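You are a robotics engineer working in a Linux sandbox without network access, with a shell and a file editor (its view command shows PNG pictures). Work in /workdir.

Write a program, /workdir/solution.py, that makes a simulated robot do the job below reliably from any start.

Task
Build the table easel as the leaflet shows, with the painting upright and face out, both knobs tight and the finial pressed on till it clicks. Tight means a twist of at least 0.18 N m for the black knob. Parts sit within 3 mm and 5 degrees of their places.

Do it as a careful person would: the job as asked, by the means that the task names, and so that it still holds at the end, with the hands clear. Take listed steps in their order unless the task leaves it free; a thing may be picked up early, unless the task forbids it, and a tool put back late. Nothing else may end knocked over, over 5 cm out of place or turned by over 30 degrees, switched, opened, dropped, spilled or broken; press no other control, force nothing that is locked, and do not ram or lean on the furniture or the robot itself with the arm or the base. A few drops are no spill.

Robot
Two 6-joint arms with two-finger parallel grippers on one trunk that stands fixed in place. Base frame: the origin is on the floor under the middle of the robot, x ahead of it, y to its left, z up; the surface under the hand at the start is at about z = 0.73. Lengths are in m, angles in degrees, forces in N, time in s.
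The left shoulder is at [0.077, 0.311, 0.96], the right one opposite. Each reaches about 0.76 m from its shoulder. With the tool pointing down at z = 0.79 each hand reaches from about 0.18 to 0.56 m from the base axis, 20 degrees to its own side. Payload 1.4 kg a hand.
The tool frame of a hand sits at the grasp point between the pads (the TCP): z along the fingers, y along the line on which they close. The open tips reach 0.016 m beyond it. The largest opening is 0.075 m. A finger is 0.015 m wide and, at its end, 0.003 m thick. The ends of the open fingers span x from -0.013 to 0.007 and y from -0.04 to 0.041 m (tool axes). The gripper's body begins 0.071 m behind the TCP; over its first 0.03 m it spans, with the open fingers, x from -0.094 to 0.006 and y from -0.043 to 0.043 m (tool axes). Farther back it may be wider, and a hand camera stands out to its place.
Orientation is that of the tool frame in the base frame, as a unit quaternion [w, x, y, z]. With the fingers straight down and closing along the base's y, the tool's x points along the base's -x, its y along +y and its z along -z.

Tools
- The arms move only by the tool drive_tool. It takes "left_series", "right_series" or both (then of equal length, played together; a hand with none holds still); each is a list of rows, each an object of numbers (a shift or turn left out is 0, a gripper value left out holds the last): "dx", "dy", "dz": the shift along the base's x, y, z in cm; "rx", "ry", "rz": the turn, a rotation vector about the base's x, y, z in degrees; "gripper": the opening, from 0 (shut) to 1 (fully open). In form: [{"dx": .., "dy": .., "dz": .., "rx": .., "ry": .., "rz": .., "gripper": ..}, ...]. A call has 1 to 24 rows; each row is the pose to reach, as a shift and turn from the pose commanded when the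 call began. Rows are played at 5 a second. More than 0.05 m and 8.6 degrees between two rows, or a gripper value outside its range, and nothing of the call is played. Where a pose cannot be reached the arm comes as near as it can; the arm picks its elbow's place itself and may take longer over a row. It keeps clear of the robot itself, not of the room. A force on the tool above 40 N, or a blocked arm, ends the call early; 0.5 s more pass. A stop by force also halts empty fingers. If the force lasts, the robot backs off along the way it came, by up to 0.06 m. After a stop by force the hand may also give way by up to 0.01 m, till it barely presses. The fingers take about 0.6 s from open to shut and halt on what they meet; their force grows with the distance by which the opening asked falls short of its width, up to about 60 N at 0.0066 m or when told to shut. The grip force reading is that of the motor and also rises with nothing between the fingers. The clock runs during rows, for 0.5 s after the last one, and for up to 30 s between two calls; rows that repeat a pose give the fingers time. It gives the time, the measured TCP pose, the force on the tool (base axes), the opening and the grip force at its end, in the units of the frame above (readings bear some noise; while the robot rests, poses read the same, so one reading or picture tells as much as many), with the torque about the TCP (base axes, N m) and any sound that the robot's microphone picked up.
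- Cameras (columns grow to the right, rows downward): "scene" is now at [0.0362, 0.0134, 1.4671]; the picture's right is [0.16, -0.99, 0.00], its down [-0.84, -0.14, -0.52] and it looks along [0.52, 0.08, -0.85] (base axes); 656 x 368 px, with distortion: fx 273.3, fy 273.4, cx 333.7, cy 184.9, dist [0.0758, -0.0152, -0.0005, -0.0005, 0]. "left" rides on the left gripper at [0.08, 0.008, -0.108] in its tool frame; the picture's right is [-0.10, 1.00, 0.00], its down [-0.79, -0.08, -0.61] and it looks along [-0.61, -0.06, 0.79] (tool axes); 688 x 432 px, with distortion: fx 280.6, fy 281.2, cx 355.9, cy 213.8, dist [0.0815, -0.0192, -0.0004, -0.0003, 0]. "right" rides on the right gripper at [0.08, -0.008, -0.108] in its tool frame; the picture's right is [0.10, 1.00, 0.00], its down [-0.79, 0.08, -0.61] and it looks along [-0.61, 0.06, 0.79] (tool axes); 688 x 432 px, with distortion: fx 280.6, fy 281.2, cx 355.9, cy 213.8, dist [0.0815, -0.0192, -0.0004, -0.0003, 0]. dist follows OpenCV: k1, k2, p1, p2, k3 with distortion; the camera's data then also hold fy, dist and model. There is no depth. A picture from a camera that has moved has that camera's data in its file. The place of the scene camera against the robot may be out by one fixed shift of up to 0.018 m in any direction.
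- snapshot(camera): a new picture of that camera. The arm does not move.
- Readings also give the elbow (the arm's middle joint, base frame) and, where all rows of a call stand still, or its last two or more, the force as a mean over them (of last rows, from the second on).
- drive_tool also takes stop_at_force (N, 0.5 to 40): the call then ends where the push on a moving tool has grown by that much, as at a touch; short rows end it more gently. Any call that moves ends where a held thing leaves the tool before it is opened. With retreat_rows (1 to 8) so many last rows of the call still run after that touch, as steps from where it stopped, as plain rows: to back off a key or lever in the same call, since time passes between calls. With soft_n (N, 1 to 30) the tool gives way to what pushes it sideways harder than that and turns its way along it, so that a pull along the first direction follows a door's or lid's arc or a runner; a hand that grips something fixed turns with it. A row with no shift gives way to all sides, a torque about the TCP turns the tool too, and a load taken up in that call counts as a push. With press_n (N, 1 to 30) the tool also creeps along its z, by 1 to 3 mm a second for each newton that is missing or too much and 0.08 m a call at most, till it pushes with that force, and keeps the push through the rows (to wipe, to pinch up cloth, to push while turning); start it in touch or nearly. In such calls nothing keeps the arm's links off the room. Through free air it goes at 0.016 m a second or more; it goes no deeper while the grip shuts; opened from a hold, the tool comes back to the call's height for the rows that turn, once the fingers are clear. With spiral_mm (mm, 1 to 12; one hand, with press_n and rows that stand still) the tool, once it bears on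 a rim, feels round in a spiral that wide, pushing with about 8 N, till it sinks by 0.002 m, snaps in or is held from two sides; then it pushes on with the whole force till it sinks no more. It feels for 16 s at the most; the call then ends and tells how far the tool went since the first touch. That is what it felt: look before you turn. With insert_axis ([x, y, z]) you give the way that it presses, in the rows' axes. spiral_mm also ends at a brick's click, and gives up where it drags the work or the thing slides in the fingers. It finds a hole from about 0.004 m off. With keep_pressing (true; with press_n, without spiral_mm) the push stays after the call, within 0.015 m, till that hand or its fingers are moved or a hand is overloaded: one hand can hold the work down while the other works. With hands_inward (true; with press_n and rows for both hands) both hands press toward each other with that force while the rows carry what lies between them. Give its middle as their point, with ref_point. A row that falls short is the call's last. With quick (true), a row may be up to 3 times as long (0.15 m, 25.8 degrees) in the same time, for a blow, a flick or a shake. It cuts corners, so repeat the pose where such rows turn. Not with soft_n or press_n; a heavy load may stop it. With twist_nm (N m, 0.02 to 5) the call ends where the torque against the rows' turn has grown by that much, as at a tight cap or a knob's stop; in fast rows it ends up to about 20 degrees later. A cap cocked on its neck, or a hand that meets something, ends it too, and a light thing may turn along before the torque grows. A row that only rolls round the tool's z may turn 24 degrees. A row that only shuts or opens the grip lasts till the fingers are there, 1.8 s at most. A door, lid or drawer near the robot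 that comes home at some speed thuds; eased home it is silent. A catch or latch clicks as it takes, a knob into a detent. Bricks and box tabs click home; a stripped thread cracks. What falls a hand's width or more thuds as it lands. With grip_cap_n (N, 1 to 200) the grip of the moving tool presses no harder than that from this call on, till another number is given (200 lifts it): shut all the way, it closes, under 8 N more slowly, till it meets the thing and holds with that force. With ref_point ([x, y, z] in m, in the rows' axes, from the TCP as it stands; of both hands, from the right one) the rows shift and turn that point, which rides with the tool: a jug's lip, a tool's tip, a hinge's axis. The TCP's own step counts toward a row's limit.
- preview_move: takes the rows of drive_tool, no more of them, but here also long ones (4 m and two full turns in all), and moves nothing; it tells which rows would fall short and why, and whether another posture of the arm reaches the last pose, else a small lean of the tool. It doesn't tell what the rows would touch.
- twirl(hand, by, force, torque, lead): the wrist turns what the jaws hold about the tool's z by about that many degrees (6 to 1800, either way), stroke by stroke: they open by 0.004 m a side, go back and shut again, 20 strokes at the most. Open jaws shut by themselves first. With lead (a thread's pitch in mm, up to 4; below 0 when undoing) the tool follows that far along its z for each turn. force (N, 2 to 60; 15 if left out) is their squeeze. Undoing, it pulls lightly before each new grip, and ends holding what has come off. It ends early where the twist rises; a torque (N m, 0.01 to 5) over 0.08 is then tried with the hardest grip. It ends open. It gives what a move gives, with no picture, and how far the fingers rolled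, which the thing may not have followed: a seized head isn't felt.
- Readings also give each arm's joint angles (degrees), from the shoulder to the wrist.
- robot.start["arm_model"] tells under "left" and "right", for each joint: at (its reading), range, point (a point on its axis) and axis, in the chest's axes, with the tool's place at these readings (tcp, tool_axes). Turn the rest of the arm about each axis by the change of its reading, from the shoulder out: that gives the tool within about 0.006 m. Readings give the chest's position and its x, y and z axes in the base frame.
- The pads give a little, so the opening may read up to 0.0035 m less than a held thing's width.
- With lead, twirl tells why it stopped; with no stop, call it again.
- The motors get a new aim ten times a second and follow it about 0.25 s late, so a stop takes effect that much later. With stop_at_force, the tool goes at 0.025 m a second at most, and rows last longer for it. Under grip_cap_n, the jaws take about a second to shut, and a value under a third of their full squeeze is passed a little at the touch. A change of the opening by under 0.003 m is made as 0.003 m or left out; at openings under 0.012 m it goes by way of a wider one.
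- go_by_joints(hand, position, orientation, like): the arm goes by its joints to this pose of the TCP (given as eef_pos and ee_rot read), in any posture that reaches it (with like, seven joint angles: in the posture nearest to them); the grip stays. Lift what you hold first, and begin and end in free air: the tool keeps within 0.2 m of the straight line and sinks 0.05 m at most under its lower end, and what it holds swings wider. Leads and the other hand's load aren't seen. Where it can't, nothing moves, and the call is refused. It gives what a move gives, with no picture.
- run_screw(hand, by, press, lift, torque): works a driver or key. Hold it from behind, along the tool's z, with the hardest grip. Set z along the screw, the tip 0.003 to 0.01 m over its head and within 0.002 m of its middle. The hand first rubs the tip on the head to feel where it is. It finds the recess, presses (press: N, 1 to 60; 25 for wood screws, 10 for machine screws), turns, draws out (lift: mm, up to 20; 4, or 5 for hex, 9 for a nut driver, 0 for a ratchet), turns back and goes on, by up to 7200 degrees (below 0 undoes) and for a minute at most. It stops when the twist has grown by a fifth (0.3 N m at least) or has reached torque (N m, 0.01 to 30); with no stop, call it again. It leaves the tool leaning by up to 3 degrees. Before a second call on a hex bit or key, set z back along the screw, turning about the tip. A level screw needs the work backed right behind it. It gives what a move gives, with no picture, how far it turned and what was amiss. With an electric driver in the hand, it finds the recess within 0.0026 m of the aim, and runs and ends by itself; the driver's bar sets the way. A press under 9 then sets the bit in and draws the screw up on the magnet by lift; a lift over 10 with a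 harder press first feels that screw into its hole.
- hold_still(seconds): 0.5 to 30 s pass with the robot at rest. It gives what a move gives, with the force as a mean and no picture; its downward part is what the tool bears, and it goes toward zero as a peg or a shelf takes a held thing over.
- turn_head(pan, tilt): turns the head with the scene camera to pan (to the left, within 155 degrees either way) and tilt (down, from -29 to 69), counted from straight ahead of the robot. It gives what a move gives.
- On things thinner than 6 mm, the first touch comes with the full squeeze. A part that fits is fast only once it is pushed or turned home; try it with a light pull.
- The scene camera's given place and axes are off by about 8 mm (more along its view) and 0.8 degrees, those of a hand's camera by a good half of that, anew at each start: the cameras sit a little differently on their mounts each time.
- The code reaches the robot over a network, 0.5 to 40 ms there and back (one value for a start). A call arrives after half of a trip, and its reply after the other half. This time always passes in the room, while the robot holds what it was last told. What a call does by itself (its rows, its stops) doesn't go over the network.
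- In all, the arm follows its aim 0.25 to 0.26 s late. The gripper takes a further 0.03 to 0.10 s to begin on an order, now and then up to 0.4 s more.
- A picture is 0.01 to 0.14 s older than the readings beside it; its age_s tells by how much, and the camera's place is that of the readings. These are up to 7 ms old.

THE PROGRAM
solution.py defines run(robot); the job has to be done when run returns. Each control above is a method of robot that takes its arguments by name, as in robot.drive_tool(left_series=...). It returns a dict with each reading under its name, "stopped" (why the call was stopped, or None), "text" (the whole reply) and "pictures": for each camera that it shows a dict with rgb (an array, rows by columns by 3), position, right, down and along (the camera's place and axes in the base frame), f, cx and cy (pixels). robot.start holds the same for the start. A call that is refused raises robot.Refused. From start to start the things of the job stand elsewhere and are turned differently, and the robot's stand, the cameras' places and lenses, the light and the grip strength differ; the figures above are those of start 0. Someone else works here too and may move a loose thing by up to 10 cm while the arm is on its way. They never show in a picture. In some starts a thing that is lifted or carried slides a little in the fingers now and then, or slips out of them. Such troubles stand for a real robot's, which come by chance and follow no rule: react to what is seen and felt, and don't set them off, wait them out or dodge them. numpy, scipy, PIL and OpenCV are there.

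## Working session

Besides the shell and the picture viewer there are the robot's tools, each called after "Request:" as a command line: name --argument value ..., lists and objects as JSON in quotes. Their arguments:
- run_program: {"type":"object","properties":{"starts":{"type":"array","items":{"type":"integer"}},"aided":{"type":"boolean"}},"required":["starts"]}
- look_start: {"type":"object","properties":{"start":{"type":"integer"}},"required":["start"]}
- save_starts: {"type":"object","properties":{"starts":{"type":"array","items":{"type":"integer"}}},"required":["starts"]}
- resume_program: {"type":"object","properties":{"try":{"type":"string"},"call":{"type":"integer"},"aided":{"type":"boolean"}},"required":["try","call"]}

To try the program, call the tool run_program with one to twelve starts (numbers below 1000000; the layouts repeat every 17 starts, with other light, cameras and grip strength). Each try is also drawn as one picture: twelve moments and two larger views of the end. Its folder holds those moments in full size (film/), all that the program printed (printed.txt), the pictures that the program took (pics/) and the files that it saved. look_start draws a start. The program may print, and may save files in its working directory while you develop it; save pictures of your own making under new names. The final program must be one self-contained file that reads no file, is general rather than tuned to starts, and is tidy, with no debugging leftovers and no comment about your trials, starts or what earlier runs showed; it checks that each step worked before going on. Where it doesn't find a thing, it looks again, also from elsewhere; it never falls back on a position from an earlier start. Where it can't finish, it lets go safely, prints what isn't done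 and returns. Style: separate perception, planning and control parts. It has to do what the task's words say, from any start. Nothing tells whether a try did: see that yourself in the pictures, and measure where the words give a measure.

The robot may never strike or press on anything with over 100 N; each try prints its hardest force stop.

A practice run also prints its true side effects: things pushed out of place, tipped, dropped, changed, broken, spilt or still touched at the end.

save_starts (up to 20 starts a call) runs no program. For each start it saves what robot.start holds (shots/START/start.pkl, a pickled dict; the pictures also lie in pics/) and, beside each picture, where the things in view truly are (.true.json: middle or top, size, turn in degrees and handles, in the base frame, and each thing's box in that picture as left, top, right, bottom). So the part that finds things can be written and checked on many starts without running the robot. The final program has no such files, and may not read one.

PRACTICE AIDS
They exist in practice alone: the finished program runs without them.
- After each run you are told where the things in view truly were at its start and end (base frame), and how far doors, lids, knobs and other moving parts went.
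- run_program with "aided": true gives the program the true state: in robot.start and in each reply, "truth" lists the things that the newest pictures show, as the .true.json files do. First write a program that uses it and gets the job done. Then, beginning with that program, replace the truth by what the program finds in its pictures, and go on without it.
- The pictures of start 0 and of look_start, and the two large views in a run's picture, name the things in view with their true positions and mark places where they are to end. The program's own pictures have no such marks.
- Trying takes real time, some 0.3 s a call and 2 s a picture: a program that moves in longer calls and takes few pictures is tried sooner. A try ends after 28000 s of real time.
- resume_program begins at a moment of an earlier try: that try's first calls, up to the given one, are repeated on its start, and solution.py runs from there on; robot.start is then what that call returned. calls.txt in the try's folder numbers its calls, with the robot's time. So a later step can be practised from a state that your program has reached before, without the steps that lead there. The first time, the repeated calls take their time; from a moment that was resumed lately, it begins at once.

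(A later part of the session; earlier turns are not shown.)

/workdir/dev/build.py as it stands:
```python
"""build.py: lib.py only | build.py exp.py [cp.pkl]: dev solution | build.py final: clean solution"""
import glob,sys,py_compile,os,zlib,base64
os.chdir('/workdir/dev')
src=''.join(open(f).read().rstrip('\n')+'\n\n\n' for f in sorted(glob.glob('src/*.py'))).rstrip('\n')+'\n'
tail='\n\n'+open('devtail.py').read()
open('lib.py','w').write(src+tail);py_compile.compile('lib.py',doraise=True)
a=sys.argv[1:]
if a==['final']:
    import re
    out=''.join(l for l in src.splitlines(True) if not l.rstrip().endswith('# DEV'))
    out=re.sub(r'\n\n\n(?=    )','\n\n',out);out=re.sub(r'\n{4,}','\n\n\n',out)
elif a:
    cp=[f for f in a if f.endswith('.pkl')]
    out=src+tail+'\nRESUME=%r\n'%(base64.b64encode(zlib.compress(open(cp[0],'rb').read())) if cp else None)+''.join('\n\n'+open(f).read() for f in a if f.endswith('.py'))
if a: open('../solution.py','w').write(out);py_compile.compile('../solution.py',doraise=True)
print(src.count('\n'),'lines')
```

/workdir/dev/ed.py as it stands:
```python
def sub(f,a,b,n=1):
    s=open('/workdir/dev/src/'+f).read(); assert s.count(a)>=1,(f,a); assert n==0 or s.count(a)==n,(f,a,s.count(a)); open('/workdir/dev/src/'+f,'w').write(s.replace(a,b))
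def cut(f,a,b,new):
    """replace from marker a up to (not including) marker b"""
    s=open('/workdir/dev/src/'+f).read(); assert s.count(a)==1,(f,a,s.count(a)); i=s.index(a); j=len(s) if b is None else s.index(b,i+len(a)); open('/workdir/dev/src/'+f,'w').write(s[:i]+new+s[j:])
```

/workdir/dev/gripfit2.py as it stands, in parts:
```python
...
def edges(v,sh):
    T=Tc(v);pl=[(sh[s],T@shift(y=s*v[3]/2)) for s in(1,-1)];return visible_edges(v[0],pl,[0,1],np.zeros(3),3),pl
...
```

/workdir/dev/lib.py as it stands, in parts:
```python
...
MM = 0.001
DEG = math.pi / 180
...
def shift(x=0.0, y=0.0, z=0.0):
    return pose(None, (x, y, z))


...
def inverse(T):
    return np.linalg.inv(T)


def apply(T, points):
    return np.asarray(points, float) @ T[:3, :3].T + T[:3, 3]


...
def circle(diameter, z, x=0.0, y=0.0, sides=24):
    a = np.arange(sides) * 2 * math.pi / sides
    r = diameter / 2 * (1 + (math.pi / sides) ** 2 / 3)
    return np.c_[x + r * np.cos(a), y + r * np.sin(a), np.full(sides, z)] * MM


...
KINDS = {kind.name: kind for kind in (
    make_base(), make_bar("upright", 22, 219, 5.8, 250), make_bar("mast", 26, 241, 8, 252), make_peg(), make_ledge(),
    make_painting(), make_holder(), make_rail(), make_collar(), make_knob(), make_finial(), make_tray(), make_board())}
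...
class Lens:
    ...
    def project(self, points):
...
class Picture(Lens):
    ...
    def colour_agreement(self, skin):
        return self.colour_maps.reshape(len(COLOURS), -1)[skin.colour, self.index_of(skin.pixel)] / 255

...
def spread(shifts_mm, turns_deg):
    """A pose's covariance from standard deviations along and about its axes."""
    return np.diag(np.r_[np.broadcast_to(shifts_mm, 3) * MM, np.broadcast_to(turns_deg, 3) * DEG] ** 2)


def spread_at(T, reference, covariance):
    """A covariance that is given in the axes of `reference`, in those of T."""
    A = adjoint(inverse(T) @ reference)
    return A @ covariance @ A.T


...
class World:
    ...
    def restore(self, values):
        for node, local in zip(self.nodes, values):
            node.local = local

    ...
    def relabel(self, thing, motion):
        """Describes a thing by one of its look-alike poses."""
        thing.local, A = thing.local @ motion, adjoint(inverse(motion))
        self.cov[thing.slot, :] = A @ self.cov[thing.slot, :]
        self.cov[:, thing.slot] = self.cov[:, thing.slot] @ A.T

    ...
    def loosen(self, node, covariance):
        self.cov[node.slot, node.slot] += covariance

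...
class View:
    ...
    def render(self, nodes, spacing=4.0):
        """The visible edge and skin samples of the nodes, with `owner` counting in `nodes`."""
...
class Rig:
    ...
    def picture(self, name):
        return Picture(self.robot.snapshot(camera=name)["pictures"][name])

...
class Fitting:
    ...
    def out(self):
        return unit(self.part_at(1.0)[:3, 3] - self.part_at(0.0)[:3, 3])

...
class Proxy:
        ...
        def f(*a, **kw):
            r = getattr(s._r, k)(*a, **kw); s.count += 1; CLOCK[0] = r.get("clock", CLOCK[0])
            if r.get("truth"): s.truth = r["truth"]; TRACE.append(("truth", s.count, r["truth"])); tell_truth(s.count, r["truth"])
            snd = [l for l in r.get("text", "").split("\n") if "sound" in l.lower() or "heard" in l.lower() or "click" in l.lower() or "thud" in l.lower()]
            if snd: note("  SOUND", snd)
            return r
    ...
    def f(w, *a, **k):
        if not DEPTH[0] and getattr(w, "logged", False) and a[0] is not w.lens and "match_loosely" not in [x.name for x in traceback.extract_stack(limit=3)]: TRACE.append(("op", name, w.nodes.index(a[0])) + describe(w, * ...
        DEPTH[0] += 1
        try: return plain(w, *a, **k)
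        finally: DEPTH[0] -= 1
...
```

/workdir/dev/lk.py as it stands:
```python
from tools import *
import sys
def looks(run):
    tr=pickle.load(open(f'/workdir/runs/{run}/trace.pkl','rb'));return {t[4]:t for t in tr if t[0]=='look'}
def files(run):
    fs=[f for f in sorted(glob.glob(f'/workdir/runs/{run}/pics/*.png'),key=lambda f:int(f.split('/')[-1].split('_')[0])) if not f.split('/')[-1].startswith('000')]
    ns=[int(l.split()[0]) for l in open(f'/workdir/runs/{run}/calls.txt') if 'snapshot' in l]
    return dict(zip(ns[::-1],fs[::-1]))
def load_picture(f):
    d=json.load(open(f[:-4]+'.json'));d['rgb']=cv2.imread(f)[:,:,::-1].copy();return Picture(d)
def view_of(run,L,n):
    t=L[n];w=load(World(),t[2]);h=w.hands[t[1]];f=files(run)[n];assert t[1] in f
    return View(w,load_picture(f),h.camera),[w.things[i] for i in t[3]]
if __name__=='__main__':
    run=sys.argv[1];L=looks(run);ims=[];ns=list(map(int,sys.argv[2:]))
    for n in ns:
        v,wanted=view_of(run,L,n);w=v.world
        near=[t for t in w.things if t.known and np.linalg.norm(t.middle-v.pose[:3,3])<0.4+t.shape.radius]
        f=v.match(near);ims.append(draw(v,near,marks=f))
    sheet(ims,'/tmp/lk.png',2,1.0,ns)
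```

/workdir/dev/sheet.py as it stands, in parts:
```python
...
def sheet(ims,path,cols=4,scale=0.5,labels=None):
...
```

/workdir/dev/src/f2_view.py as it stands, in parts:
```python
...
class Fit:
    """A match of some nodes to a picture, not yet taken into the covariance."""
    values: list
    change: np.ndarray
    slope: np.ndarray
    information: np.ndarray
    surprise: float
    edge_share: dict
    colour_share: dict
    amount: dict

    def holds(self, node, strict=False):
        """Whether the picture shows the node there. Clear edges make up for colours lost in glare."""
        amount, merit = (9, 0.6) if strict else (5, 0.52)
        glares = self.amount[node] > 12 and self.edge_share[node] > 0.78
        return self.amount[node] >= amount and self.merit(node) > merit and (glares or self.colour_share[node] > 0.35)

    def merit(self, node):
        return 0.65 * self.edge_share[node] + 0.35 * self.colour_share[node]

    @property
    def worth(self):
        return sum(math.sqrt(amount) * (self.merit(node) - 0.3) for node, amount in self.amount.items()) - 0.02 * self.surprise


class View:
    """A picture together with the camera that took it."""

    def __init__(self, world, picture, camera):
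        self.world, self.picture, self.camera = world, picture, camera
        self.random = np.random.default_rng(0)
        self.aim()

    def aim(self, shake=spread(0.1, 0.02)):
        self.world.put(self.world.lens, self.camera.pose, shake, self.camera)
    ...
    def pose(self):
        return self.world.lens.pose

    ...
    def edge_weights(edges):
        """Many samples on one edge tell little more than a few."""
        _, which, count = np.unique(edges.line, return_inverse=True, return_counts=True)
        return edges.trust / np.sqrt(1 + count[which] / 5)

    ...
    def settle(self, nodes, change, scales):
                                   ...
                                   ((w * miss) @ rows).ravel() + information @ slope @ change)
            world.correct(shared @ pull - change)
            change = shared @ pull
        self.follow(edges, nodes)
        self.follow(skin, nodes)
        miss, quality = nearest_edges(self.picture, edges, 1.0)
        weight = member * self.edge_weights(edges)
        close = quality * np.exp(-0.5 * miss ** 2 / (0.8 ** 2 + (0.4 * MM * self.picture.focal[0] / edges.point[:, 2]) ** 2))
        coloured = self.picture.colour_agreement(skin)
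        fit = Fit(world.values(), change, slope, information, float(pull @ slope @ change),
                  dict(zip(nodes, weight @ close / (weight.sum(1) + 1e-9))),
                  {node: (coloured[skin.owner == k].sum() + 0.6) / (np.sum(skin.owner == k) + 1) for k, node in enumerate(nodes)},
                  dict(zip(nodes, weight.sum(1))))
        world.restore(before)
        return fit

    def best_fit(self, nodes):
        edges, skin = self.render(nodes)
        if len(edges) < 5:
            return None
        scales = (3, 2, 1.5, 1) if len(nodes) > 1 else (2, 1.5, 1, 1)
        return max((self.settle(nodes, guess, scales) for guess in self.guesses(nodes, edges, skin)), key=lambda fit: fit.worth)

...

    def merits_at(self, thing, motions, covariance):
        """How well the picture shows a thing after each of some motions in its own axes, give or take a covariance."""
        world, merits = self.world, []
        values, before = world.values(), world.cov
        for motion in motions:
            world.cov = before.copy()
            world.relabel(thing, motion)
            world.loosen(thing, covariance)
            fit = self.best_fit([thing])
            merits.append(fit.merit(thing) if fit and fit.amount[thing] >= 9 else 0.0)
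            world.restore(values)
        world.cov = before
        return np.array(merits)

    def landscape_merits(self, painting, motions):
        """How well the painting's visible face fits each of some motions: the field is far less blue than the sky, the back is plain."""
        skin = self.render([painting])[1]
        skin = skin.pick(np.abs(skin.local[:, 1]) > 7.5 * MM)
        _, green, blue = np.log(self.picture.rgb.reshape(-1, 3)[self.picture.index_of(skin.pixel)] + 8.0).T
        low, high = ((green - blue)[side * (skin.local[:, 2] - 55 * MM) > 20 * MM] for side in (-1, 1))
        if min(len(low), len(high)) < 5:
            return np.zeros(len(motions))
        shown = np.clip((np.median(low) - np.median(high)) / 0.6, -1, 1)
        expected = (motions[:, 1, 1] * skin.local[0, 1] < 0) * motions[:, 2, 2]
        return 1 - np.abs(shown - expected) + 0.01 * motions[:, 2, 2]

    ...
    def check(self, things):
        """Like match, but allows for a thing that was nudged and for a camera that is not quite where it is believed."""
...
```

View /tmp/lk.png

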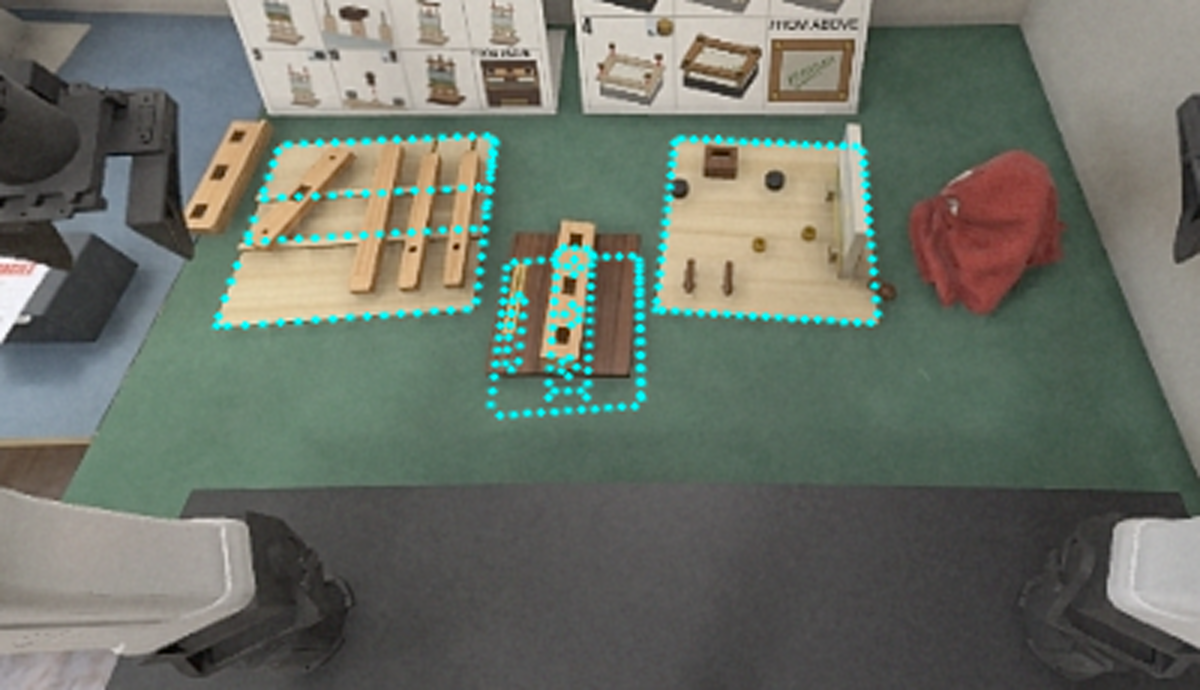

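```bash
cd /workdir/runs; grep "TRUE\|STEP\|SETB\|LOOK BACK\|STOP\|spins\|CHECKPOINT.*thread" 031_start39/log.txt | awk '$1>560' | cut -c1-200 | sed "s/[][(),']//g"
```

```text
 594.5   TRUE #301 0.442 0.063 -167.0 peg -66 0 22 peg 66 0 22
 601.9 STEP painting
 631.7   TRUE #322 0.442 0.063 -167.0 painting -30 24 304 peg -66 0 22 peg 65 0 22
 635.2   TRUE #323 0.442 0.063 -167.0 peg -66 0 22 peg 65 0 22
 637.2   TRUE #325 0.442 0.063 -167.0
 650.0   TRUE #330 0.442 0.063 -167.0 peg -66 0 22
 653.9   TRUE #332 0.442 0.063 -167.0
 677.6 SETBACK the painting is not at its place
 677.6 STEP painting
 683.3   TRUE #349 0.442 0.063 -167.0 painting -1 -16 95
 694.0   TRUE #356 0.442 0.063 -167.0 painting -1 -18 95
 694.0 SETBACK the left arm did not get where it was sent
 694.0 STEP painting
 696.9   TRUE #358 0.442 0.063 -167.0 painting -1 -15 96
 696.9   TRUE #359 0.442 0.063 -167.0 painting -1 -15 96 peg 65 0 22
 703.8   TRUE #364 0.442 0.063 -167.0 painting 42 -16 95 peg 65 0 22
 703.8 SETBACK the left arm did not get where it was sent
 703.8 STEP painting
 728.4   TRUE #377 0.442 0.063 -167.0 painting 42 -15 97 peg 65 0 22
 733.4   TRUE #382 0.442 0.063 -167.0 painting 41 -15 96
 743.1 STEP holder
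 756.7 SETBACK the right arm did not get where it was sent
 756.7 STEP holder
 759.3 SETBACK the holder is not where it was
 759.3 STEP holder
 779.6   TRUE #404 0.442 0.063 -167.0 painting 41 -15 96 peg -67 1 22
 787.8   TRUE #407 0.442 0.063 -167.0 painting 41 -15 96
 809.7   TRUE #416 0.442 0.063 -167.0 painting 41 -15 96 peg -67 1 22
 819.4   TRUE #419 0.442 0.063 -167.0 painting 41 -15 96
 872.9   TRUE #452 0.442 0.063 -167.0 painting 41 -15 96 peg -67 1 22
 877.4   TRUE #454 0.442 0.063 -167.0 painting 41 -15 96 peg -67 1 22 peg 65 0 22
 877.4 STEP rail
 926.6 STEP left collar
 936.0   TRUE #492 0.442 0.063 -167.0 painting 41 -15 96 peg 65 0 22
 945.2   TRUE #499 0.442 0.063 -167.0 painting 41 -15 96 peg -67 2 22 peg 65 0 22
 951.1   TRUE #502 0.442 0.063 -167.0 painting 41 -15 96
 976.0 STEP right collar
 985.9   TRUE #526 0.442 0.063 -167.0 painting 41 -15 96 peg -67 2 22
1019.6   TRUE #544 0.442 0.063 -167.0 painting 41 -15 96
1036.4   TRUE #553 0.442 0.063 -167.0 painting 41 -15 96 peg -67 2 22 peg 65 0 22
1036.4 LOOK BACK left peg 0.33 0.13 1.05
1040.5 LOOK BACK right peg -0.01  0.36  1.8 
1040.5 STEP right peg
1060.0 SETBACK the right peg is not at its place
1060.0 STEP right peg
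1086.8 STEP left knob
1100.5 SETBACK the knob is not where it was
1100.5 STEP left knob
1147.8   TRUE #617 0.442 0.063 -167.0 painting 41 -16 95 peg -67 2 22
1185.0   TRUE #635 0.442 0.063 -167.0 painting 41 -16 95
1214.6 CHECKPOINT 653 threaded
1214.6 spins   0.  -97.5 right tilt 45.0  1.83  6.83 10.83
1512.6   STOP right stopped in row 5 right hand: the torque grew by the amount asked; the commanded pose is now the measured one None  26.15  40.5   56.71  43.22  46.28 -37.04  28.49  32.09  69.0
1540.4   TRUE #766 0.442 0.063 -168.0 painting 41 -15 96 peg -67 3 22
1540.4 LOOK BACK left peg  0.23 -0.01  2.41
1540.4 STEP left peg
1543.5   TRUE #769 0.442 0.063 -168.0 painting 41 -15 96 peg -67 3 22 peg 65 1 22
1555.8   TRUE #777 0.442 0.063 -168.0 painting 41 -15 95 peg -66 0 22 peg 65 1 22
1565.0 LOOK BACK right peg -0.31 -1.06  2.05
1565.0 STEP right peg
1584.3 STEP right knob
1595.3   TRUE #805 0.442 0.063 -168.0 painting 41 -15 96
1682.4 CHECKPOINT 855 threaded
1682.4 spins -345. -495. right tilt 45.00000000000001 -0.    7.07 10.83
1716.6   TRUE #865 0.443 0.061 -168.0 painting 42 -16 95
1732.3   TRUE #870 0.444 0.059 -169.0 painting 41 -16 95
1748.4   TRUE #875 0.446 0.058 -170.0 painting 41 -15 96
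1781.5   TRUE #885 0.448 0.056 -171.0 painting 41 -15 95
1798.5   TRUE #891 0.452 0.052 -174.0 painting 41 -15 95
1829.8   TRUE #901 0.453 0.05 -175.0 painting 41 -16 95
1873.2   TRUE #915 0.453 0.05 -176.0 painting 41 -14 96
1884.1   TRUE #919 0.453 0.049 -176.0 painting 42 -16 95
1926.8   TRUE #934 0.455 0.048 -177.0 painting 42 -14 96
1943.2   TRUE #940 0.455 0.048 -177.0 painting 41 -16 95
1946.4   TRUE #941 0.455 0.048 -177.0 painting 42 -14 96
1961.8   TRUE #946 0.454 0.047 -177.0 painting 40 -16 95
1966.8   TRUE #950 0.454 0.047 -177.0 painting 40 -16 95 peg -66 2 21
1977.0   TRUE #954 0.454 0.047 -177.0 painting 40 -16 95 peg -66 2 21 peg 66 2 21
1979.5   TRUE #956 0.454 0.047 -177.0 painting 40 -16 95 peg -66 2 21
1986.2   TRUE #959 0.454 0.047 -177.0 painting 40 -16 95 peg -66 2 21 peg 66 2 21
1986.2 LOOK BACK left peg 0.28 0.09 2.21
1986.2 STEP left peg
2010.5   TRUE #972 0.454 0.047 -177.0 painting 42 -15 95 peg -65 1 22 peg 66 1 22
2016.2 SETBACK the left peg is not at its place
2016.2 STEP left peg
2038.6 LOOK BACK right peg -0.06  0.1   1.57
2038.6 STEP finial
2048.0   TRUE #998 0.454 0.047 -177.0 painting 41 -15 95 peg -66 1 22
2072.5   TRUE #1012 0.454 0.047 -177.0 painting 41 -15 95
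2096.9   STOP right None rm can: row 3 row 3: joint 4 at its end 1 is at the shoulder; short by 0.007 m and 1.0 degrees  30.8   19.95 142.48 -87.09  73.32  12.6   30.6   24.39 142.78 -93.13  72
2100.0 SETBACK the right arm was stopped: out of reach approached as far as the arm can: row 3 row 3: joint 4 at its end 1 is at the shoulder; short by 0.007 m and 1.0 degrees
2100.0 STEP finial
2100.0 SETBACK the finial seems to be out of reach
2100.0 STEP finial
2138.4   TRUE #1045 0.454 0.047 -177.0 painting 41 -15 95 peg -66 1 22 peg 66 1 22
2140.2   TRUE #1047 0.454 0.047 -177.0 painting 40 -15 95 peg 66 1 22
2142.1   TRUE #1048 0.454 0.047 -177.0 painting 37 -16 95 peg 66 1 22
2158.1   TRUE #1056 0.454 0.047 -177.0 painting 36 -16 95
2162.9   TRUE #1058 0.454 0.047 -177.0 painting 36 -16 95 peg 66 1 22
2196.7   TRUE #1085 0.454 0.047 -177.0 painting 36 -16 95 peg -66 2 22
2196.7 LOOK BACK left peg -0.49 -0.14  1.19
2199.1   TRUE #1087 0.454 0.047 -177.0 painting 36 -16 95 peg -66 2 22 peg 66 1 22
2206.0   TRUE #1090 0.454 0.047 -177.0 painting 36 -16 95 peg 66 1 22
2206.0 LOOK BACK right peg -0.04 -0.55  0.72
2213.9   TRUE #1093 0.454 0.047 -177.0 painting 36 -16 95 peg -66 2 22 peg 66 1 22
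2218.7 LOOK BACK painting -9.49  2.49 -0.97
2218.7 STEP painting
2227.7   TRUE #1098 0.451 0.043 -174.0 painting 33 -15 96 peg -66 3 23 peg 66 3 23
2230.6   TRUE #1100 0.451 0.042 -174.0 painting 33 -17 95 peg -66 2 22 peg 66 2 22
2230.6 SETBACK the right arm did not get where it was sent
2230.6 STEP painting
2249.7   TRUE #1105 0.453 0.052 -180.0 painting 31 -20 96 peg -66 2 22 peg 66 2 22
2252.1   TRUE #1107 0.457 0.06 176.0 painting 30 -20 96 peg -66 2 22 peg 65 0 22
2255.0   TRUE #1109 0.474 0.071 169.0 painting 30 -20 96 peg -66 3 21 peg 66 1 22
2256.7   TRUE #1110 0.475 0.071 169.0 painting 27 -20 99 peg -67 2 22 peg 65 0 27
2258.4   TRUE #1111 0.474 0.071 169.0 painting 30 -18 95 peg -66 3 21 peg 66 2 22
2260.3   TRUE #1112 0.476 0.073 167.0 painting 29 -21 96 peg -66 1 22 peg 65 1 22
2262.1   TRUE #1113 0.476 0.073 167.0 painting 29 -18 95 peg -66 2 21 peg 66 2 22
2264.0   TRUE #1114 0.476 0.073 167.0 painting 30 -20 96 peg -67 2 21 peg 66 1 22
2265.7   TRUE #1115 0.476 0.073 167.0 painting 29 -17 95 peg -66 2 22 peg 66 2 22
2267.7   TRUE #1116 0.478 0.072 168.0 painting 26 -18 99 peg -67 3 23 peg 64 0 27
2268.6   TRUE #1117 0.484 0.069 170.0 painting 30 -17 95 peg -67 4 22 peg 66 2 22
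2271.1   TRUE #1118 0.483 0.071 169.0 painting 30 -19 95 peg -66 3 23 peg 66 2 22
2282.6   TRUE #1123 0.482 0.073 167.0 painting 30 -20 95 peg -67 2 22 peg 66 2 22
2284.9   TRUE #1124 0.482 0.073 167.0 painting 29 -18 95 peg -66 2 21 peg 66 2 22
```

```bash
cd /workdir/runs; awk '$1>601 && $1<760' 031_start39/log.txt | grep -v "TRUE\|outlook" | cut -c1-170 | sed "s/ F \[.*//; s/[][(),']//g"
```

```text
 601.9   look left #307 9 bad:  ledge 0.56 -2.6 0.3 -0.7|0.4 -0.1 0.6
 601.9   look right #308 6 bad:  ledge 0.93 1.6 -14.7 -2.7|-0.0 0.0 -0.2
 601.9   placed -0.7 0.7 -0.3|0.0 -0.0 0.1 -0.71  0.43 -0.56
 601.9 CHECKPOINT 308 ledge
 601.9 STEP painting
 601.9   head #309 9.0 0.83
 601.9  route painting 0.4 right goal  5. -0. 98. -0.61  0.   -0.79 -0. -1.  0. 0.437 0.078 0.822
 618.1   look right #314 6 bad:  painting 0.82 -0.5 0.9 0.5|0.0 0.1 0.2
 620.0   look right #316 5 bad:  painting 0.85 0.0 0.8 -0.0|0.1 -0.0 0.3
 623.7   reach 0.5 1.3 -0.7|-0.2 0.1 -0.1
 625.4   grip 0.0155 0.016 31.5
 627.7   look right #321 5 bad:  painting 0.85 -2.4 0.7 -0.3|0.6 0.2 -0.3
 627.7  route painting 0.8 right goal  8.  0. 98. -0.61 -0.01 -0.8   0.01 -1.    0.01 0.437 0.078 0.822
 627.7 CHECKPOINT 321 holding painting
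 637.2   move to 19.0: height 20.9 off 0.2 0.5 0.0 0.2 -0.6 -0.0 rot -0.1  0.  -0.4 sd 4.53
 637.2   look left #325 4 bad: ledge mast painting 0.86 0.5 0.7 -0.4|0.1 -0.2 -0.1 ledge 0.0 0.1 0.1 -0.0|0.0 -0.0 0.0
 637.2   seen height 20.8 off 0.6 1.4 0.0 0.6 -0.1 0.0 rot  0.1 -0.1 -0.5 sd 4.22
 644.6   look left #328 4 bad:  painting 0.73 1.8 -1.4 -1.5|-0.5 -0.2 0.7 ledge 0.66 0.1 14.8 3.6|0.4 0.4 0.3
 644.6   seen height 16.4 off 1.6 -14.8 -0.0 1.6 -15.1 -0.0 rot -0.9 -0.8 -0.1 sd 1.73
 650.0   look left #330 5 bad:  painting 0.86 0.8 1.1 2.7|0.6 0.1 -0.3 ledge 0.91 0.8 0.8 -0.3|0.0 -0.2 -0.3
 650.0   seen height 18.9 off 1.9 -15.0 -0.1 1.9 -15.1 -0.1 rot -0.3 -0.4 -0.  sd 0.67
 653.9   look left #332 6 bad:  painting 0.87 -1.9 -0.8 1.3|-0.5 -0.3 -0.1 ledge 0.83 -1.1 -0.6 0.5|-0.1 0.0 0.1
 653.9   seen height 20.0 off 0.9 -15.0 -0.0 0.9 -16.1 -0.0 rot -0.7 -0.7 -0.3 sd 1.37
 656.3   move to 13.0: height 9.4 off -0.2 1.0 0.0 -0.2 0.8 0.0 rot  0.1 -0.3 -0.1 sd 1.59
 658.0   move to 0.0: height -0.6 off 2.4 0.1 -0.0 2.4 -0.3 -0.0 rot  0.  -0.2 -0.1 sd 1.63
 658.0   look right #335 9 bad: upright painting 0.84 -0.7 0.1 -1.1|-0.0 0.4 0.0 ledge 0.69 -0.2 0.1 -0.5|0.1 -0.0 -0.2
 658.0   look left #336 5 bad:  painting 0.86 0.2 0.2 0.1|-0.0 -0.1 -0.0 ledge 0.78 0.2 -0.3 -1.0|0.3 -0.2 -0.0
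 658.0   seen height 0.2 off 2.0 0.4 0.0 2.0 1.0 0.0 rot -0.4  0.3  0.2 sd 1.92
 660.7   move to -2.0: height -0.5 off -1.1 -0.8 -0.0 -1.1 -0.6 -0.0 rot -0.1  0.2  0.1 sd 1.99
 660.7   look right #338 9 bad:  painting 0.87 -0.2 -0.0 -0.3|0.0 0.1 0.0 ledge 0.83 -1.0 0.3 0.1|0.4 0.0 0.1
 660.7   seen height -0.5 off -0.4 -1.0 -0.0 -0.4 -0.8 -0.0 rot -0.4  0.3  0.1 sd 1.36
 667.9   look left #341 4 bad:  painting 0.78 1.0 0.4 -0.3|0.1 -0.0 -0.0 ledge 0.85 1.1 0.4 0.1|0.5 0.1 0.0
 667.9   seen height -0.9 off -0.5 -0.9 -0.0 -0.5 -0.9 -0.0 rot -0.9  0.2  0.  sd 0.50
 671.4   look right #344 7 bad: ledge painting 0.67 0.3 -8.5 0.4|4.1 0.4 -0.4
 671.4   look left #345 4 bad:  painting 0.62 0.4 4.6 -2.2|3.0 0.4 1.0
 677.6   look left #347 6 bad:  painting 0.75 0.1 1.1 -0.6|0.3 -0.6 -0.7 ledge 0.67 -0.2 -0.3 -0.1|0.0 0.0 0.1
 677.6   seen height -1.7 off 0.4 -0.4 -0.0 0.4 -1.4 -0.0 rot -2.6  0.4 -0.3 sd 0.74
 677.6   placed -0.3 -1.7 -2.1|8.8 0.4 -0.4  0.77 -9.11 -0.49
 677.6 SETBACK the painting is not at its place
 677.6 STEP painting
 677.6   head #348 19.0 0.85
 686.7   look left #351 9 bad: painting mast upright painting 0.0 -0.6 0.9 -0.0|0.1 0.1 -0.0
 688.9   look left #353 9 bad: painting mast ledge upright painting 0.0 0.1 -0.2 -0.4|0.0 -0.1 0.1
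 694.0 SETBACK the left arm did not get where it was sent
 694.0 STEP painting
 694.0   head #357 25.0 0.8
 696.9   look left #359 8 bad: painting mast upright painting 0.0 -0.2 0.7 0.1|0.1 0.1 -0.0
 699.0   look left #361 9 bad: painting mast upright painting 0.0 -0.3 -1.2 -1.1|-0.2 -0.1 0.1
 703.8 SETBACK the left arm did not get where it was sent
 703.8 STEP painting
 703.8   head #365 25.0 0.79
 713.0   look right #368 9 bad: painting upright ledge painting 0.0 -0.1 0.9 -0.2|0.1 -0.0 -0.0
 715.3   look right #370 9 bad: painting mast upright ledge painting 0.0 -0.1 0.4 -0.4|-0.0 -0.0 -0.1
 719.3   reach -0.5 6.2 -3.9|-1.0 -0.5 0.1
 723.0   reach -3.3 5.6 -2.7|-1.1 -1.0 0.0
 726.6   reach -1.4 5.6 -0.1|-1.6 -1.0 0.4
 730.3   reach -1.9 4.5 -3.2|-1.4 -1.2 0.1
 731.2   grip 0.0121 0.016 0.0
 733.4   move to -2.0: height -2.1 off -1.3 5.4 0.1 -1.3 5.3 0.1 rot  0.9 -0.1 -0.1 sd 4.00
 733.4   look right #381 10 bad: painting mast ledge upright painting 0.0 -0.0 0.1 -0.0|-0.0 0.0 -0.0 ledge 0.0 -0.5 2.6 0.2|0.1 0.0 -0.3
 733.4   look left #382 3 bad: painting painting 0.0 0.2 -0.1 -0.3|-0.0 -0.0 -0.0 ledge 0.74 0.2 -0.2 -0.0|-0.1 -0.1 -0.0
 733.4   seen height -2.7 off -0.7 2.6 0.1 -0.7 3.1 0.1 rot  0.9 -0.   0.2 sd 3.97
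 739.0   look left #384 5 bad: painting board painting 0.0 -0.2 0.4 0.6|0.1 0.1 -0.0 ledge 0.68 0.1 0.3 0.8|0.0 0.3 0.0
 739.0   seen height -3.1 off -0.8 2.5 0.1 -0.8 3.1 0.1 rot  0.9 -0.3  0.2 sd 3.93
 743.1   look right #387 7 bad:  painting 0.62 0.2 -0.9 1.3|-0.8 0.2 0.8
 743.1   look left #388 5 bad: painting board painting 0.0 0.2 -0.0 -0.1|-0.0 -0.0 -0.0
 743.1   placed -0.6 0.6 0.2|0.4 0.4 0.9 0.07 1.17 1.2 
 743.1 CHECKPOINT 388 painting
 743.1 STEP holder
 743.1   head #389 22.0 0.79
 743.1  route holder 5.9 right other hand   0. -15.  -4. 0.   0.71 0.71  1. -0.  0. 0.37 0.145 1.078
 756.7 SETBACK the right arm did not get where it was sent
 756.7 STEP holder
 756.7   head #394 24.0 0.79
 756.7  route holder 7.3 right other hand  -0. -27.  -5. 0.   0.38 0.92  1. -0.  0. 0.441 0.041 1.115
 759.3   look right #396 5 bad: holder holder 0.0 -0.4 0.2 0.0|-0.0 0.0 -0.0
 759.3   ways holder 0.13 0.24 0.25 0.15 0.23 0.2  0.25 0.24
 759.3 SETBACK the holder is not where it was
 759.3 STEP holder
```

```bash
cd /workdir/dev; awk '$1>575 && $1<602' ../runs/031_start39/log.txt | grep -v "TRUE\|outlook" | cut -c1-190 | sed "s/ F \[.*//; s/[][(),']//g"; sed -i 's/f=v.match(near);/f=v.check(near);/' lk.py; python lk.py 031_start39 307 308 344 345 347 351
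```

```text
 581.8   move to 205.0: height 203.9 off 1.3 2.7 -0.0 1.3 1.6 -0.0 rot -0.  -0.2 -0.5 sd 1.10
 581.8   look left #294 3 bad:  ledge 0.9 -0.1 0.0 0.0|-0.0 0.1 -0.0 upright None -0.3 -0.6 0.0|-0.0 0.0 0.0 upright 0.85 -0.2 -0.5 0.0|-0.0 0.0 0.0
 581.8   seen height 203.8 off 1.4 3.1 -0.0 1.4 1.9 -0.0 rot  0.  -0.1 -0.6 sd 0.53
 587.3   look right #296 6 bad:  ledge 0.96 0.8 0.0 0.3|0.1 0.1 0.1 upright 0.79 0.5 0.0 -0.1|0.0 0.0 0.0 upright 0.85 0.4 0.1 -0.1|-0.0 0.0 0.1
 587.3   seen height 204.8 off 1.3 3.7 -0.0 1.3 2.6 -0.0 rot  0.3  0.1 -0.6 sd 0.26
 589.2   move to 199.0: height 199.0 off 0.2 1.3 -0.0 0.2 1.3 -0.0 rot  0.9 -0.  -0.1 sd 0.40
 591.1   move to 186.0: height 184.4 off 0.3 1.4 -0.0 0.3 1.2 -0.0 rot  0.1 -0.  -0.1 sd 0.53
 591.1   look left #299 3 bad:  ledge 0.87 -0.1 0.0 -0.0|-0.0 -0.1 -0.1 upright None -0.1 0.0 0.2|0.0 0.1 -0.2 upright 0.93 -0.1 -0.5 0.1|0.0 0.1 -0.2
 591.1   look right #300 6 bad:  ledge 0.94 0.2 0.3 0.0|-0.1 0.0 -0.1 upright 0.8 0.1 0.1 -0.0|-0.0 -0.0 0.1 upright 0.84 0.1 0.2 0.0|-0.0 -0.0 0.1
 591.1   seen height 184.3 off 0.3 1.9 -0.0 0.3 1.8 -0.0 rot -0.  -0.1 -0.1 sd 0.27
 597.7   move to -2.0: height 0.1 off -0.7 0.3 -0.0 -0.7 0.3 -0.0 rot  0.2  0.1 -0.  sd 0.90
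 597.7   look left #303 10 bad: ledge ledge 0.0 -0.0 -0.0 0.1|-0.0 0.0 -0.0 upright None -0.3 0.0 0.7|0.0 0.1 -0.1 upright 0.61 -0.3 -0.2 0.5|-0.0 0.1 -0.1
 597.7   look right #304 6 bad:  ledge 0.93 -0.1 0.2 0.2|-0.0 0.0 -0.0 upright 0.84 -0.2 0.4 0.2|-0.0 0.0 -0.0 upright 0.89 -0.2 0.3 0.1|-0.0 0.0 -0.0
 597.7   seen height -0.4 off -0.4 0.1 -0.0 -0.4 0.3 -0.0 rot 0.2 0.  0.1 sd 0.60
 601.9   look left #307 9 bad:  ledge 0.56 -2.6 0.3 -0.7|0.4 -0.1 0.6
 601.9   look right #308 6 bad:  ledge 0.93 1.6 -14.7 -2.7|-0.0 0.0 -0.2
 601.9   placed -0.7 0.7 -0.3|0.0 -0.0 0.1 -0.71  0.43 -0.56
 601.9 CHECKPOINT 308 ledge
 601.9 STEP painting
 601.9   head #309 9.0 0.83
 601.9  route painting 0.4 right goal  5. -0. 98. -0.61  0.   -0.79 -0. -1.  0. 0.437 0.078 0.822
```

View /tmp/lk.png

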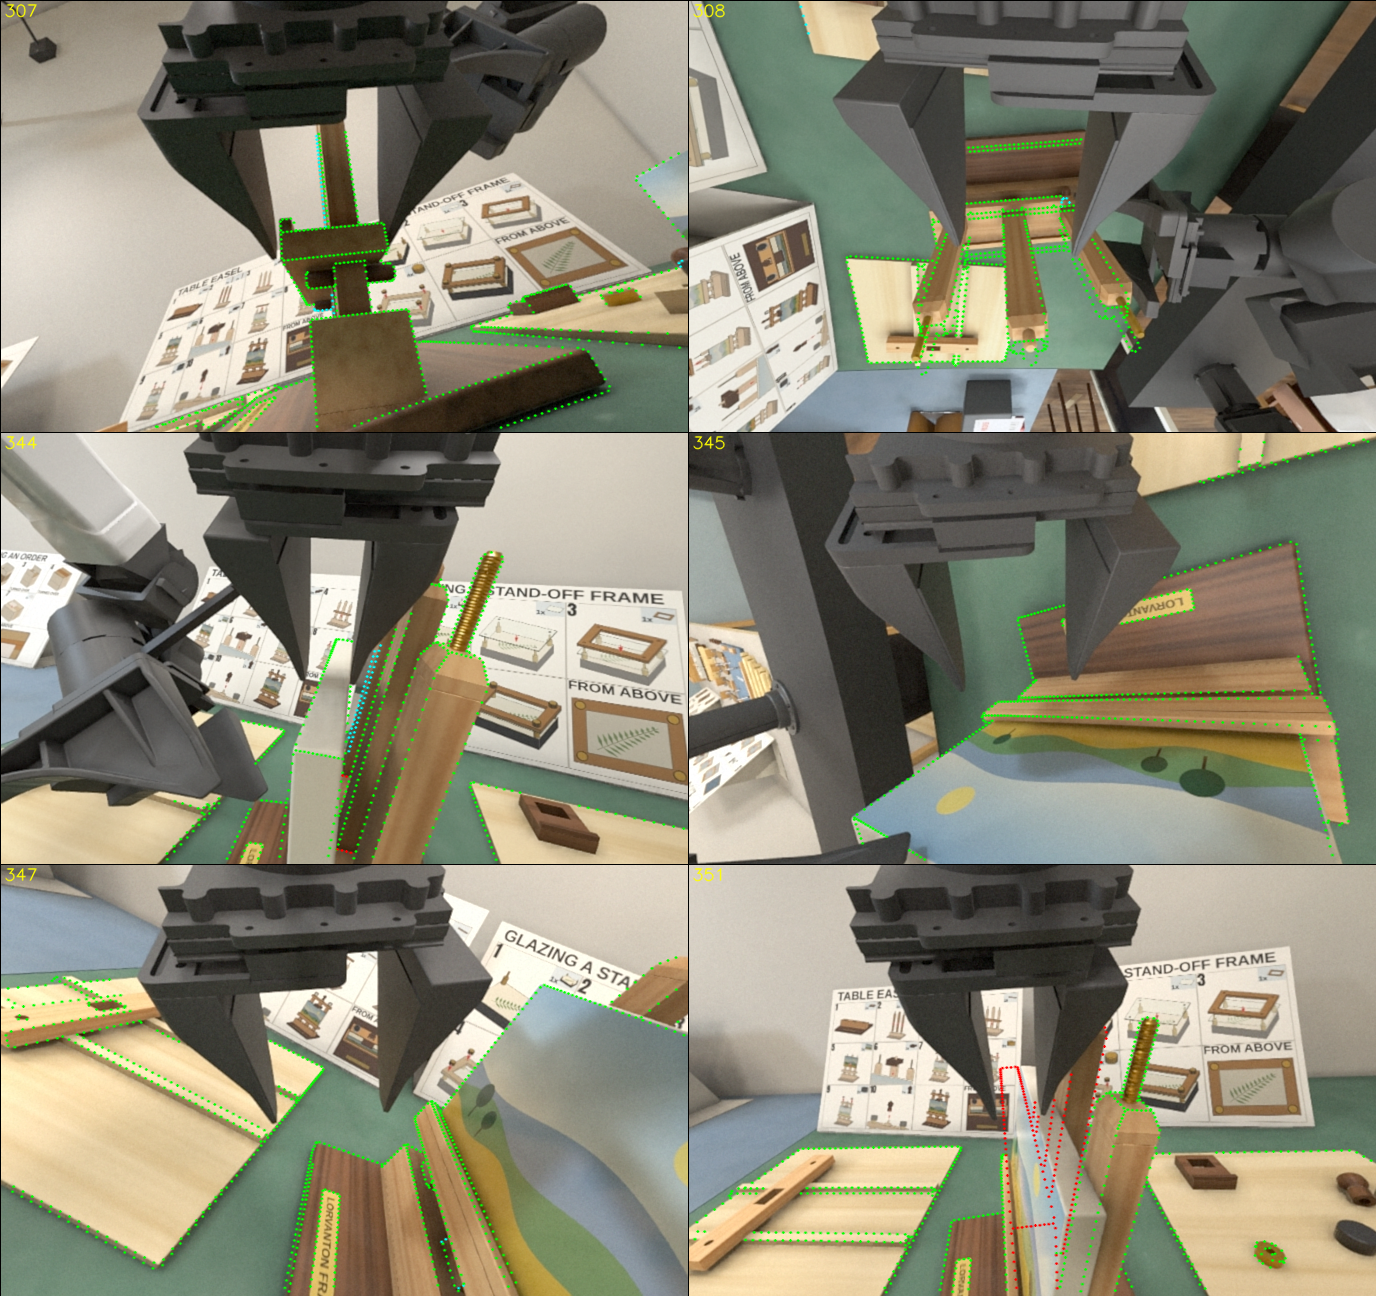

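```bash
cd /workdir/dev; cat > e1.py <<'EOF'
from ed import *
sub('f2_view.py','''    amount: dict

    def holds''','''    amount: dict
    edges: Samples

    def holds''')
sub('f2_view.py','''        return sum(math.sqrt(amount) * (self.merit(node) - 0.3) for node, amount in self.amount.items()) - 0.02 * self.surprise
''','''        return sum(math.sqrt(amount) * (self.merit(node) - 0.3) for node, amount in self.amount.items()) - 0.02 * self.surprise

    def lead_over(self, rival):
        """How strongly the picture speaks for this fit against another, by the edges that they do not share."""
        return self.edges.support[unshared(self.edges, rival.edges)].sum() - rival.edges.support[unshared(rival.edges, self.edges)].sum()


def unshared(edges, others):
    """Which samples of some edges have no like among those of others."""
    mine, theirs = (np.c_[each.pixel, 8 * each.normal * each.normal[:, :1]] for each in (edges, others))
    return cKDTree(theirs).query(mine)[0] > 3
''')
sub('f2_view.py','''        coloured = self.picture.colour_agreement(skin)
''','''        edges.support, coloured = self.edge_weights(edges) * (close - 0.45), self.picture.colour_agreement(skin)
''')
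sub('f2_view.py','''                  dict(zip(nodes, weight.sum(1))))''','''                  dict(zip(nodes, weight.sum(1))), edges)''')
cut('f2_view.py','''    def merits_at(self''','''    def landscape_merits''','''    def fits_at(self, thing, motions, covariance):
        """The best fit of a thing after each of some motions in its own axes, give or take a covariance; None if little is in view."""
        world, fits = self.world, []
        values, before = world.values(), world.cov
        for motion in motions:
            world.cov = before.copy()
            world.relabel(thing, motion)
            world.loosen(thing, covariance)
            fit = self.best_fit([thing])
            fits.append(fit if fit and fit.amount[thing] >= 9 else None)
            world.restore(values)
        world.cov = before
        return fits

    def merits_at(self, thing, motions, covariance):
        return np.array([fit.merit(thing) if fit else 0.0 for fit in self.fits_at(thing, motions, covariance)])

''')
EOF
python e1.py; python build.py; cat > wr1.py <<'EOF'
from lk import *
def leads(v,t):
    ways,size=t.kind.ways_round,np.ptp(t.shape.skin,axis=0)
    turns=np.minimum(7*MM/np.maximum(np.roll(size,1),np.roll(size,2))/DEG,8)
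    doubt=spread_at(np.eye(4),shift(*t.shape.heart),spread(1.5,1) if t.holder else spread(2,turns))
    fits=v.fits_at(t,ways,doubt)
    return np.array([fits[0].lead_over(f) if f and fits[0] else 0 for f in fits[1:]]),np.array([f.merit(t) if f else 0 for f in fits])
if __name__=='__main__':
  print({k:len(v.ways_round) for k,v in KINDS.items()},KINDS['mast'].shape.heart,KINDS['upright'].shape.heart)
  for run in sys.argv[1:]:
    L=looks(run);out=collections.defaultdict(list)
    for n in sorted(L):
        ts=[i for i in L[n][3] if L[n][2]['things'][i][0] is None]
        if not ts: continue
        v,wanted=view_of(run,L,n);w=v.world;t=w.things[ts[0]]
        if len(t.kind.ways_round)<2 or t.kind.name=='painting' or len(out[t.kind.name,ts[0]])>=9: continue
        v.check([t for t in w.things if t.known and np.linalg.norm(t.middle-v.pose[:3,3])<0.4+t.shape.radius])
        l,m=leads(v,t);out[t.kind.name,ts[0]].append('%d%s:%.1f(%.2f)'%(n,'h' if t.holder else '',l.min(),m[0]-m[1:].max()))
    for k,o in out.items(): print(run,k[0],*o)
EOF
python wr1.py 031_start28 > /tmp/a & python wr1.py 031_start39; wait; cat /tmp/a
```

```text
3665 lines
{'base': 1, 'upright': 4, 'mast': 2, 'peg': 1, 'ledge': 4, 'painting': 4, 'holder': 8, 'rail': 1, 'collar': 1, 'knob': 2, 'finial': 2, 'tray': 1, 'board': 1} [0.   0.   0.12] [0.   0.   0.11]
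031_start39 mast 60:-0.2(0.01) 62:-0.2(-0.01) 67h:-0.2(-0.06) 72h:0.9(0.07) 75h:4.4(0.12) 78h:0.4(0.02) 80h:0.4(0.02) 81h:0.4(-0.01)
031_start39 upright 90:11.9(0.11) 92:11.5(0.11) 97h:9.5(0.12) 101h:11.3(0.13) 102h:0.0(-0.81) 104h:6.0(0.08) 107h:11.9(0.13) 108h:1.9(0.01) 110h:12.2(0.16)
031_start39 upright 119:12.0(0.11) 121:12.7(0.13) 128h:10.1(0.12) 132h:10.6(0.18) 134h:4.6(0.08) 137h:11.3(0.18) 138h:3.6(0.05) 142h:11.2(0.14) 143h:4.0(0.02)
031_start39 ledge 247:6.6(0.05) 249:6.5(0.07) 260h:6.2(0.07) 264h:4.1(0.02) 266h:13.0(0.09) 268h:13.4(0.09) 274h:6.7(0.04) 279h:8.8(0.01) 281h:8.8(0.09)
031_start39 holder 396:-0.3(-0.09) 419:2.9(0.08) 421:2.2(0.11) 426h:-0.1(0.16) 428h:1.2(0.17) 430h:5.7(0.08) 432h:5.7(0.06) 438h:4.8(0.06) 443h:5.0(0.07)
031_start39 knob 596:1.9(0.14) 598:0.0(0.00) 805:-3.1(0.09) 807:-3.0(0.05) 812h:-5.1(-0.21) 816h:-3.4(-0.00) 818h:-0.5(-0.00) 820h:-0.7(-0.05) 823h:-1.7(-0.11)
031_start39 knob 622:-1.1(0.06) 624:-0.7(-0.02) 629h:-1.6(-0.03) 633h:-0.8(-0.02) 635h:-1.4(0.08) 637h:2.5(0.03) 640h:-0.4(-0.03) 641h:-0.2(-0.05) 643h:-0.3(-0.02)
031_start39 finial 998:8.3(0.19) 1000:9.3(0.18) 1007h:-0.6(-0.13) 1010h:-3.4(-0.20) 1012h:16.4(0.43) 1014h:12.5(0.39) 1017h:2.6(0.06) 1018h:9.2(0.29) 1022h:1.8(0.05)
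{'base': 1, 'upright': 4, 'mast': 2, 'peg': 1, 'ledge': 4, 'painting': 4, 'holder': 8, 'rail': 1, 'collar': 1, 'knob': 2, 'finial': 2, 'tray': 1, 'board': 1} [0.   0.   0.12] [0.   0.   0.11]
031_start28 mast 85:-0.8(0.00) 87:-0.6(0.04) 92h:-0.4(0.00) 96h:-0.4(0.02) 98h:-2.6(0.01) 100h:-1.3(-0.01) 103h:-2.2(0.02) 104h:-3.8(0.01) 106h:0.1(0.02)
031_start28 upright 508:22.9(0.23) 510:27.0(0.29) 517h:30.4(0.31) 519h:27.6(0.29) 521h:9.6(0.17) 523h:10.3(0.20) 529h:5.8(0.20) 534h:2.9(0.17) 536h:4.6(0.06)
031_start28 upright 551:20.1(0.21) 553:20.8(0.23) 558h:18.7(0.17) 560h:23.6(0.22) 562h:11.9(0.22) 564h:12.8(0.26) 570h:12.0(0.23) 574h:9.0(0.14) 577h:8.7(0.13)
031_start28 ledge 679:5.7(0.07) 681:6.3(0.08) 686h:4.1(0.04) 688h:4.1(0.03) 690h:5.1(0.06) 692h:1.8(0.09) 698h:1.0(0.04) 701h:0.5(0.02) 703h:-1.6(-0.05)
031_start28 holder 766:9.0(0.11) 768:7.9(0.06) 773h:2.8(0.16) 775h:-2.7(0.10) 777h:3.4(0.07) 779h:4.9(0.09) 787h:4.7(0.05) 792h:5.2(0.09) 795h:5.8(0.09)
```

```bash
cd /workdir/dev; cat > crop.py <<'EOF'
"""crop.py RUN n...: crops round the first wanted thing, plain and with its edges"""
from lk import *
run=sys.argv[1];L=looks(run);ims=[];ns=list(map(int,sys.argv[2:]))
for n in ns:
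    v,wanted=view_of(run,L,n);w=v.world;t=wanted[0]
    f=v.check([t for t in w.things if t.known and np.linalg.norm(t.middle-v.pose[:3,3])<0.4+t.shape.radius])
    c=apply(inverse(v.pose),t.middle);p=v.picture.project(c[None])[0];r=max(20,1.8*t.shape.radius/c[2]*280);k=110/r
    im=cv2.warpAffine(v.picture.rgb[:,:,::-1].copy(),np.array([[k,0,110-k*p[0]],[0,k,110-k*p[1]]]),(220,220),flags=cv2.INTER_CUBIC);im=np.clip(255*(im/255.)**0.7,0,255).astype(np.uint8)
    im2=im.copy()
    for q in v.render([t],2.0)[0].pixel: cv2.circle(im2,tuple(((q-p)*k+110).astype(int)),1,(0,255,0) if f.get(t) else (0,0,255),-1)
    ims.append(np.vstack([im,im2]))
sheet(ims,'/tmp/lk.png',6,1.0,ns)
EOF
python crop.py 031_start39 596 598 622 805 812 816 818 820 823 635 637 641
```

```text
(no output)
```

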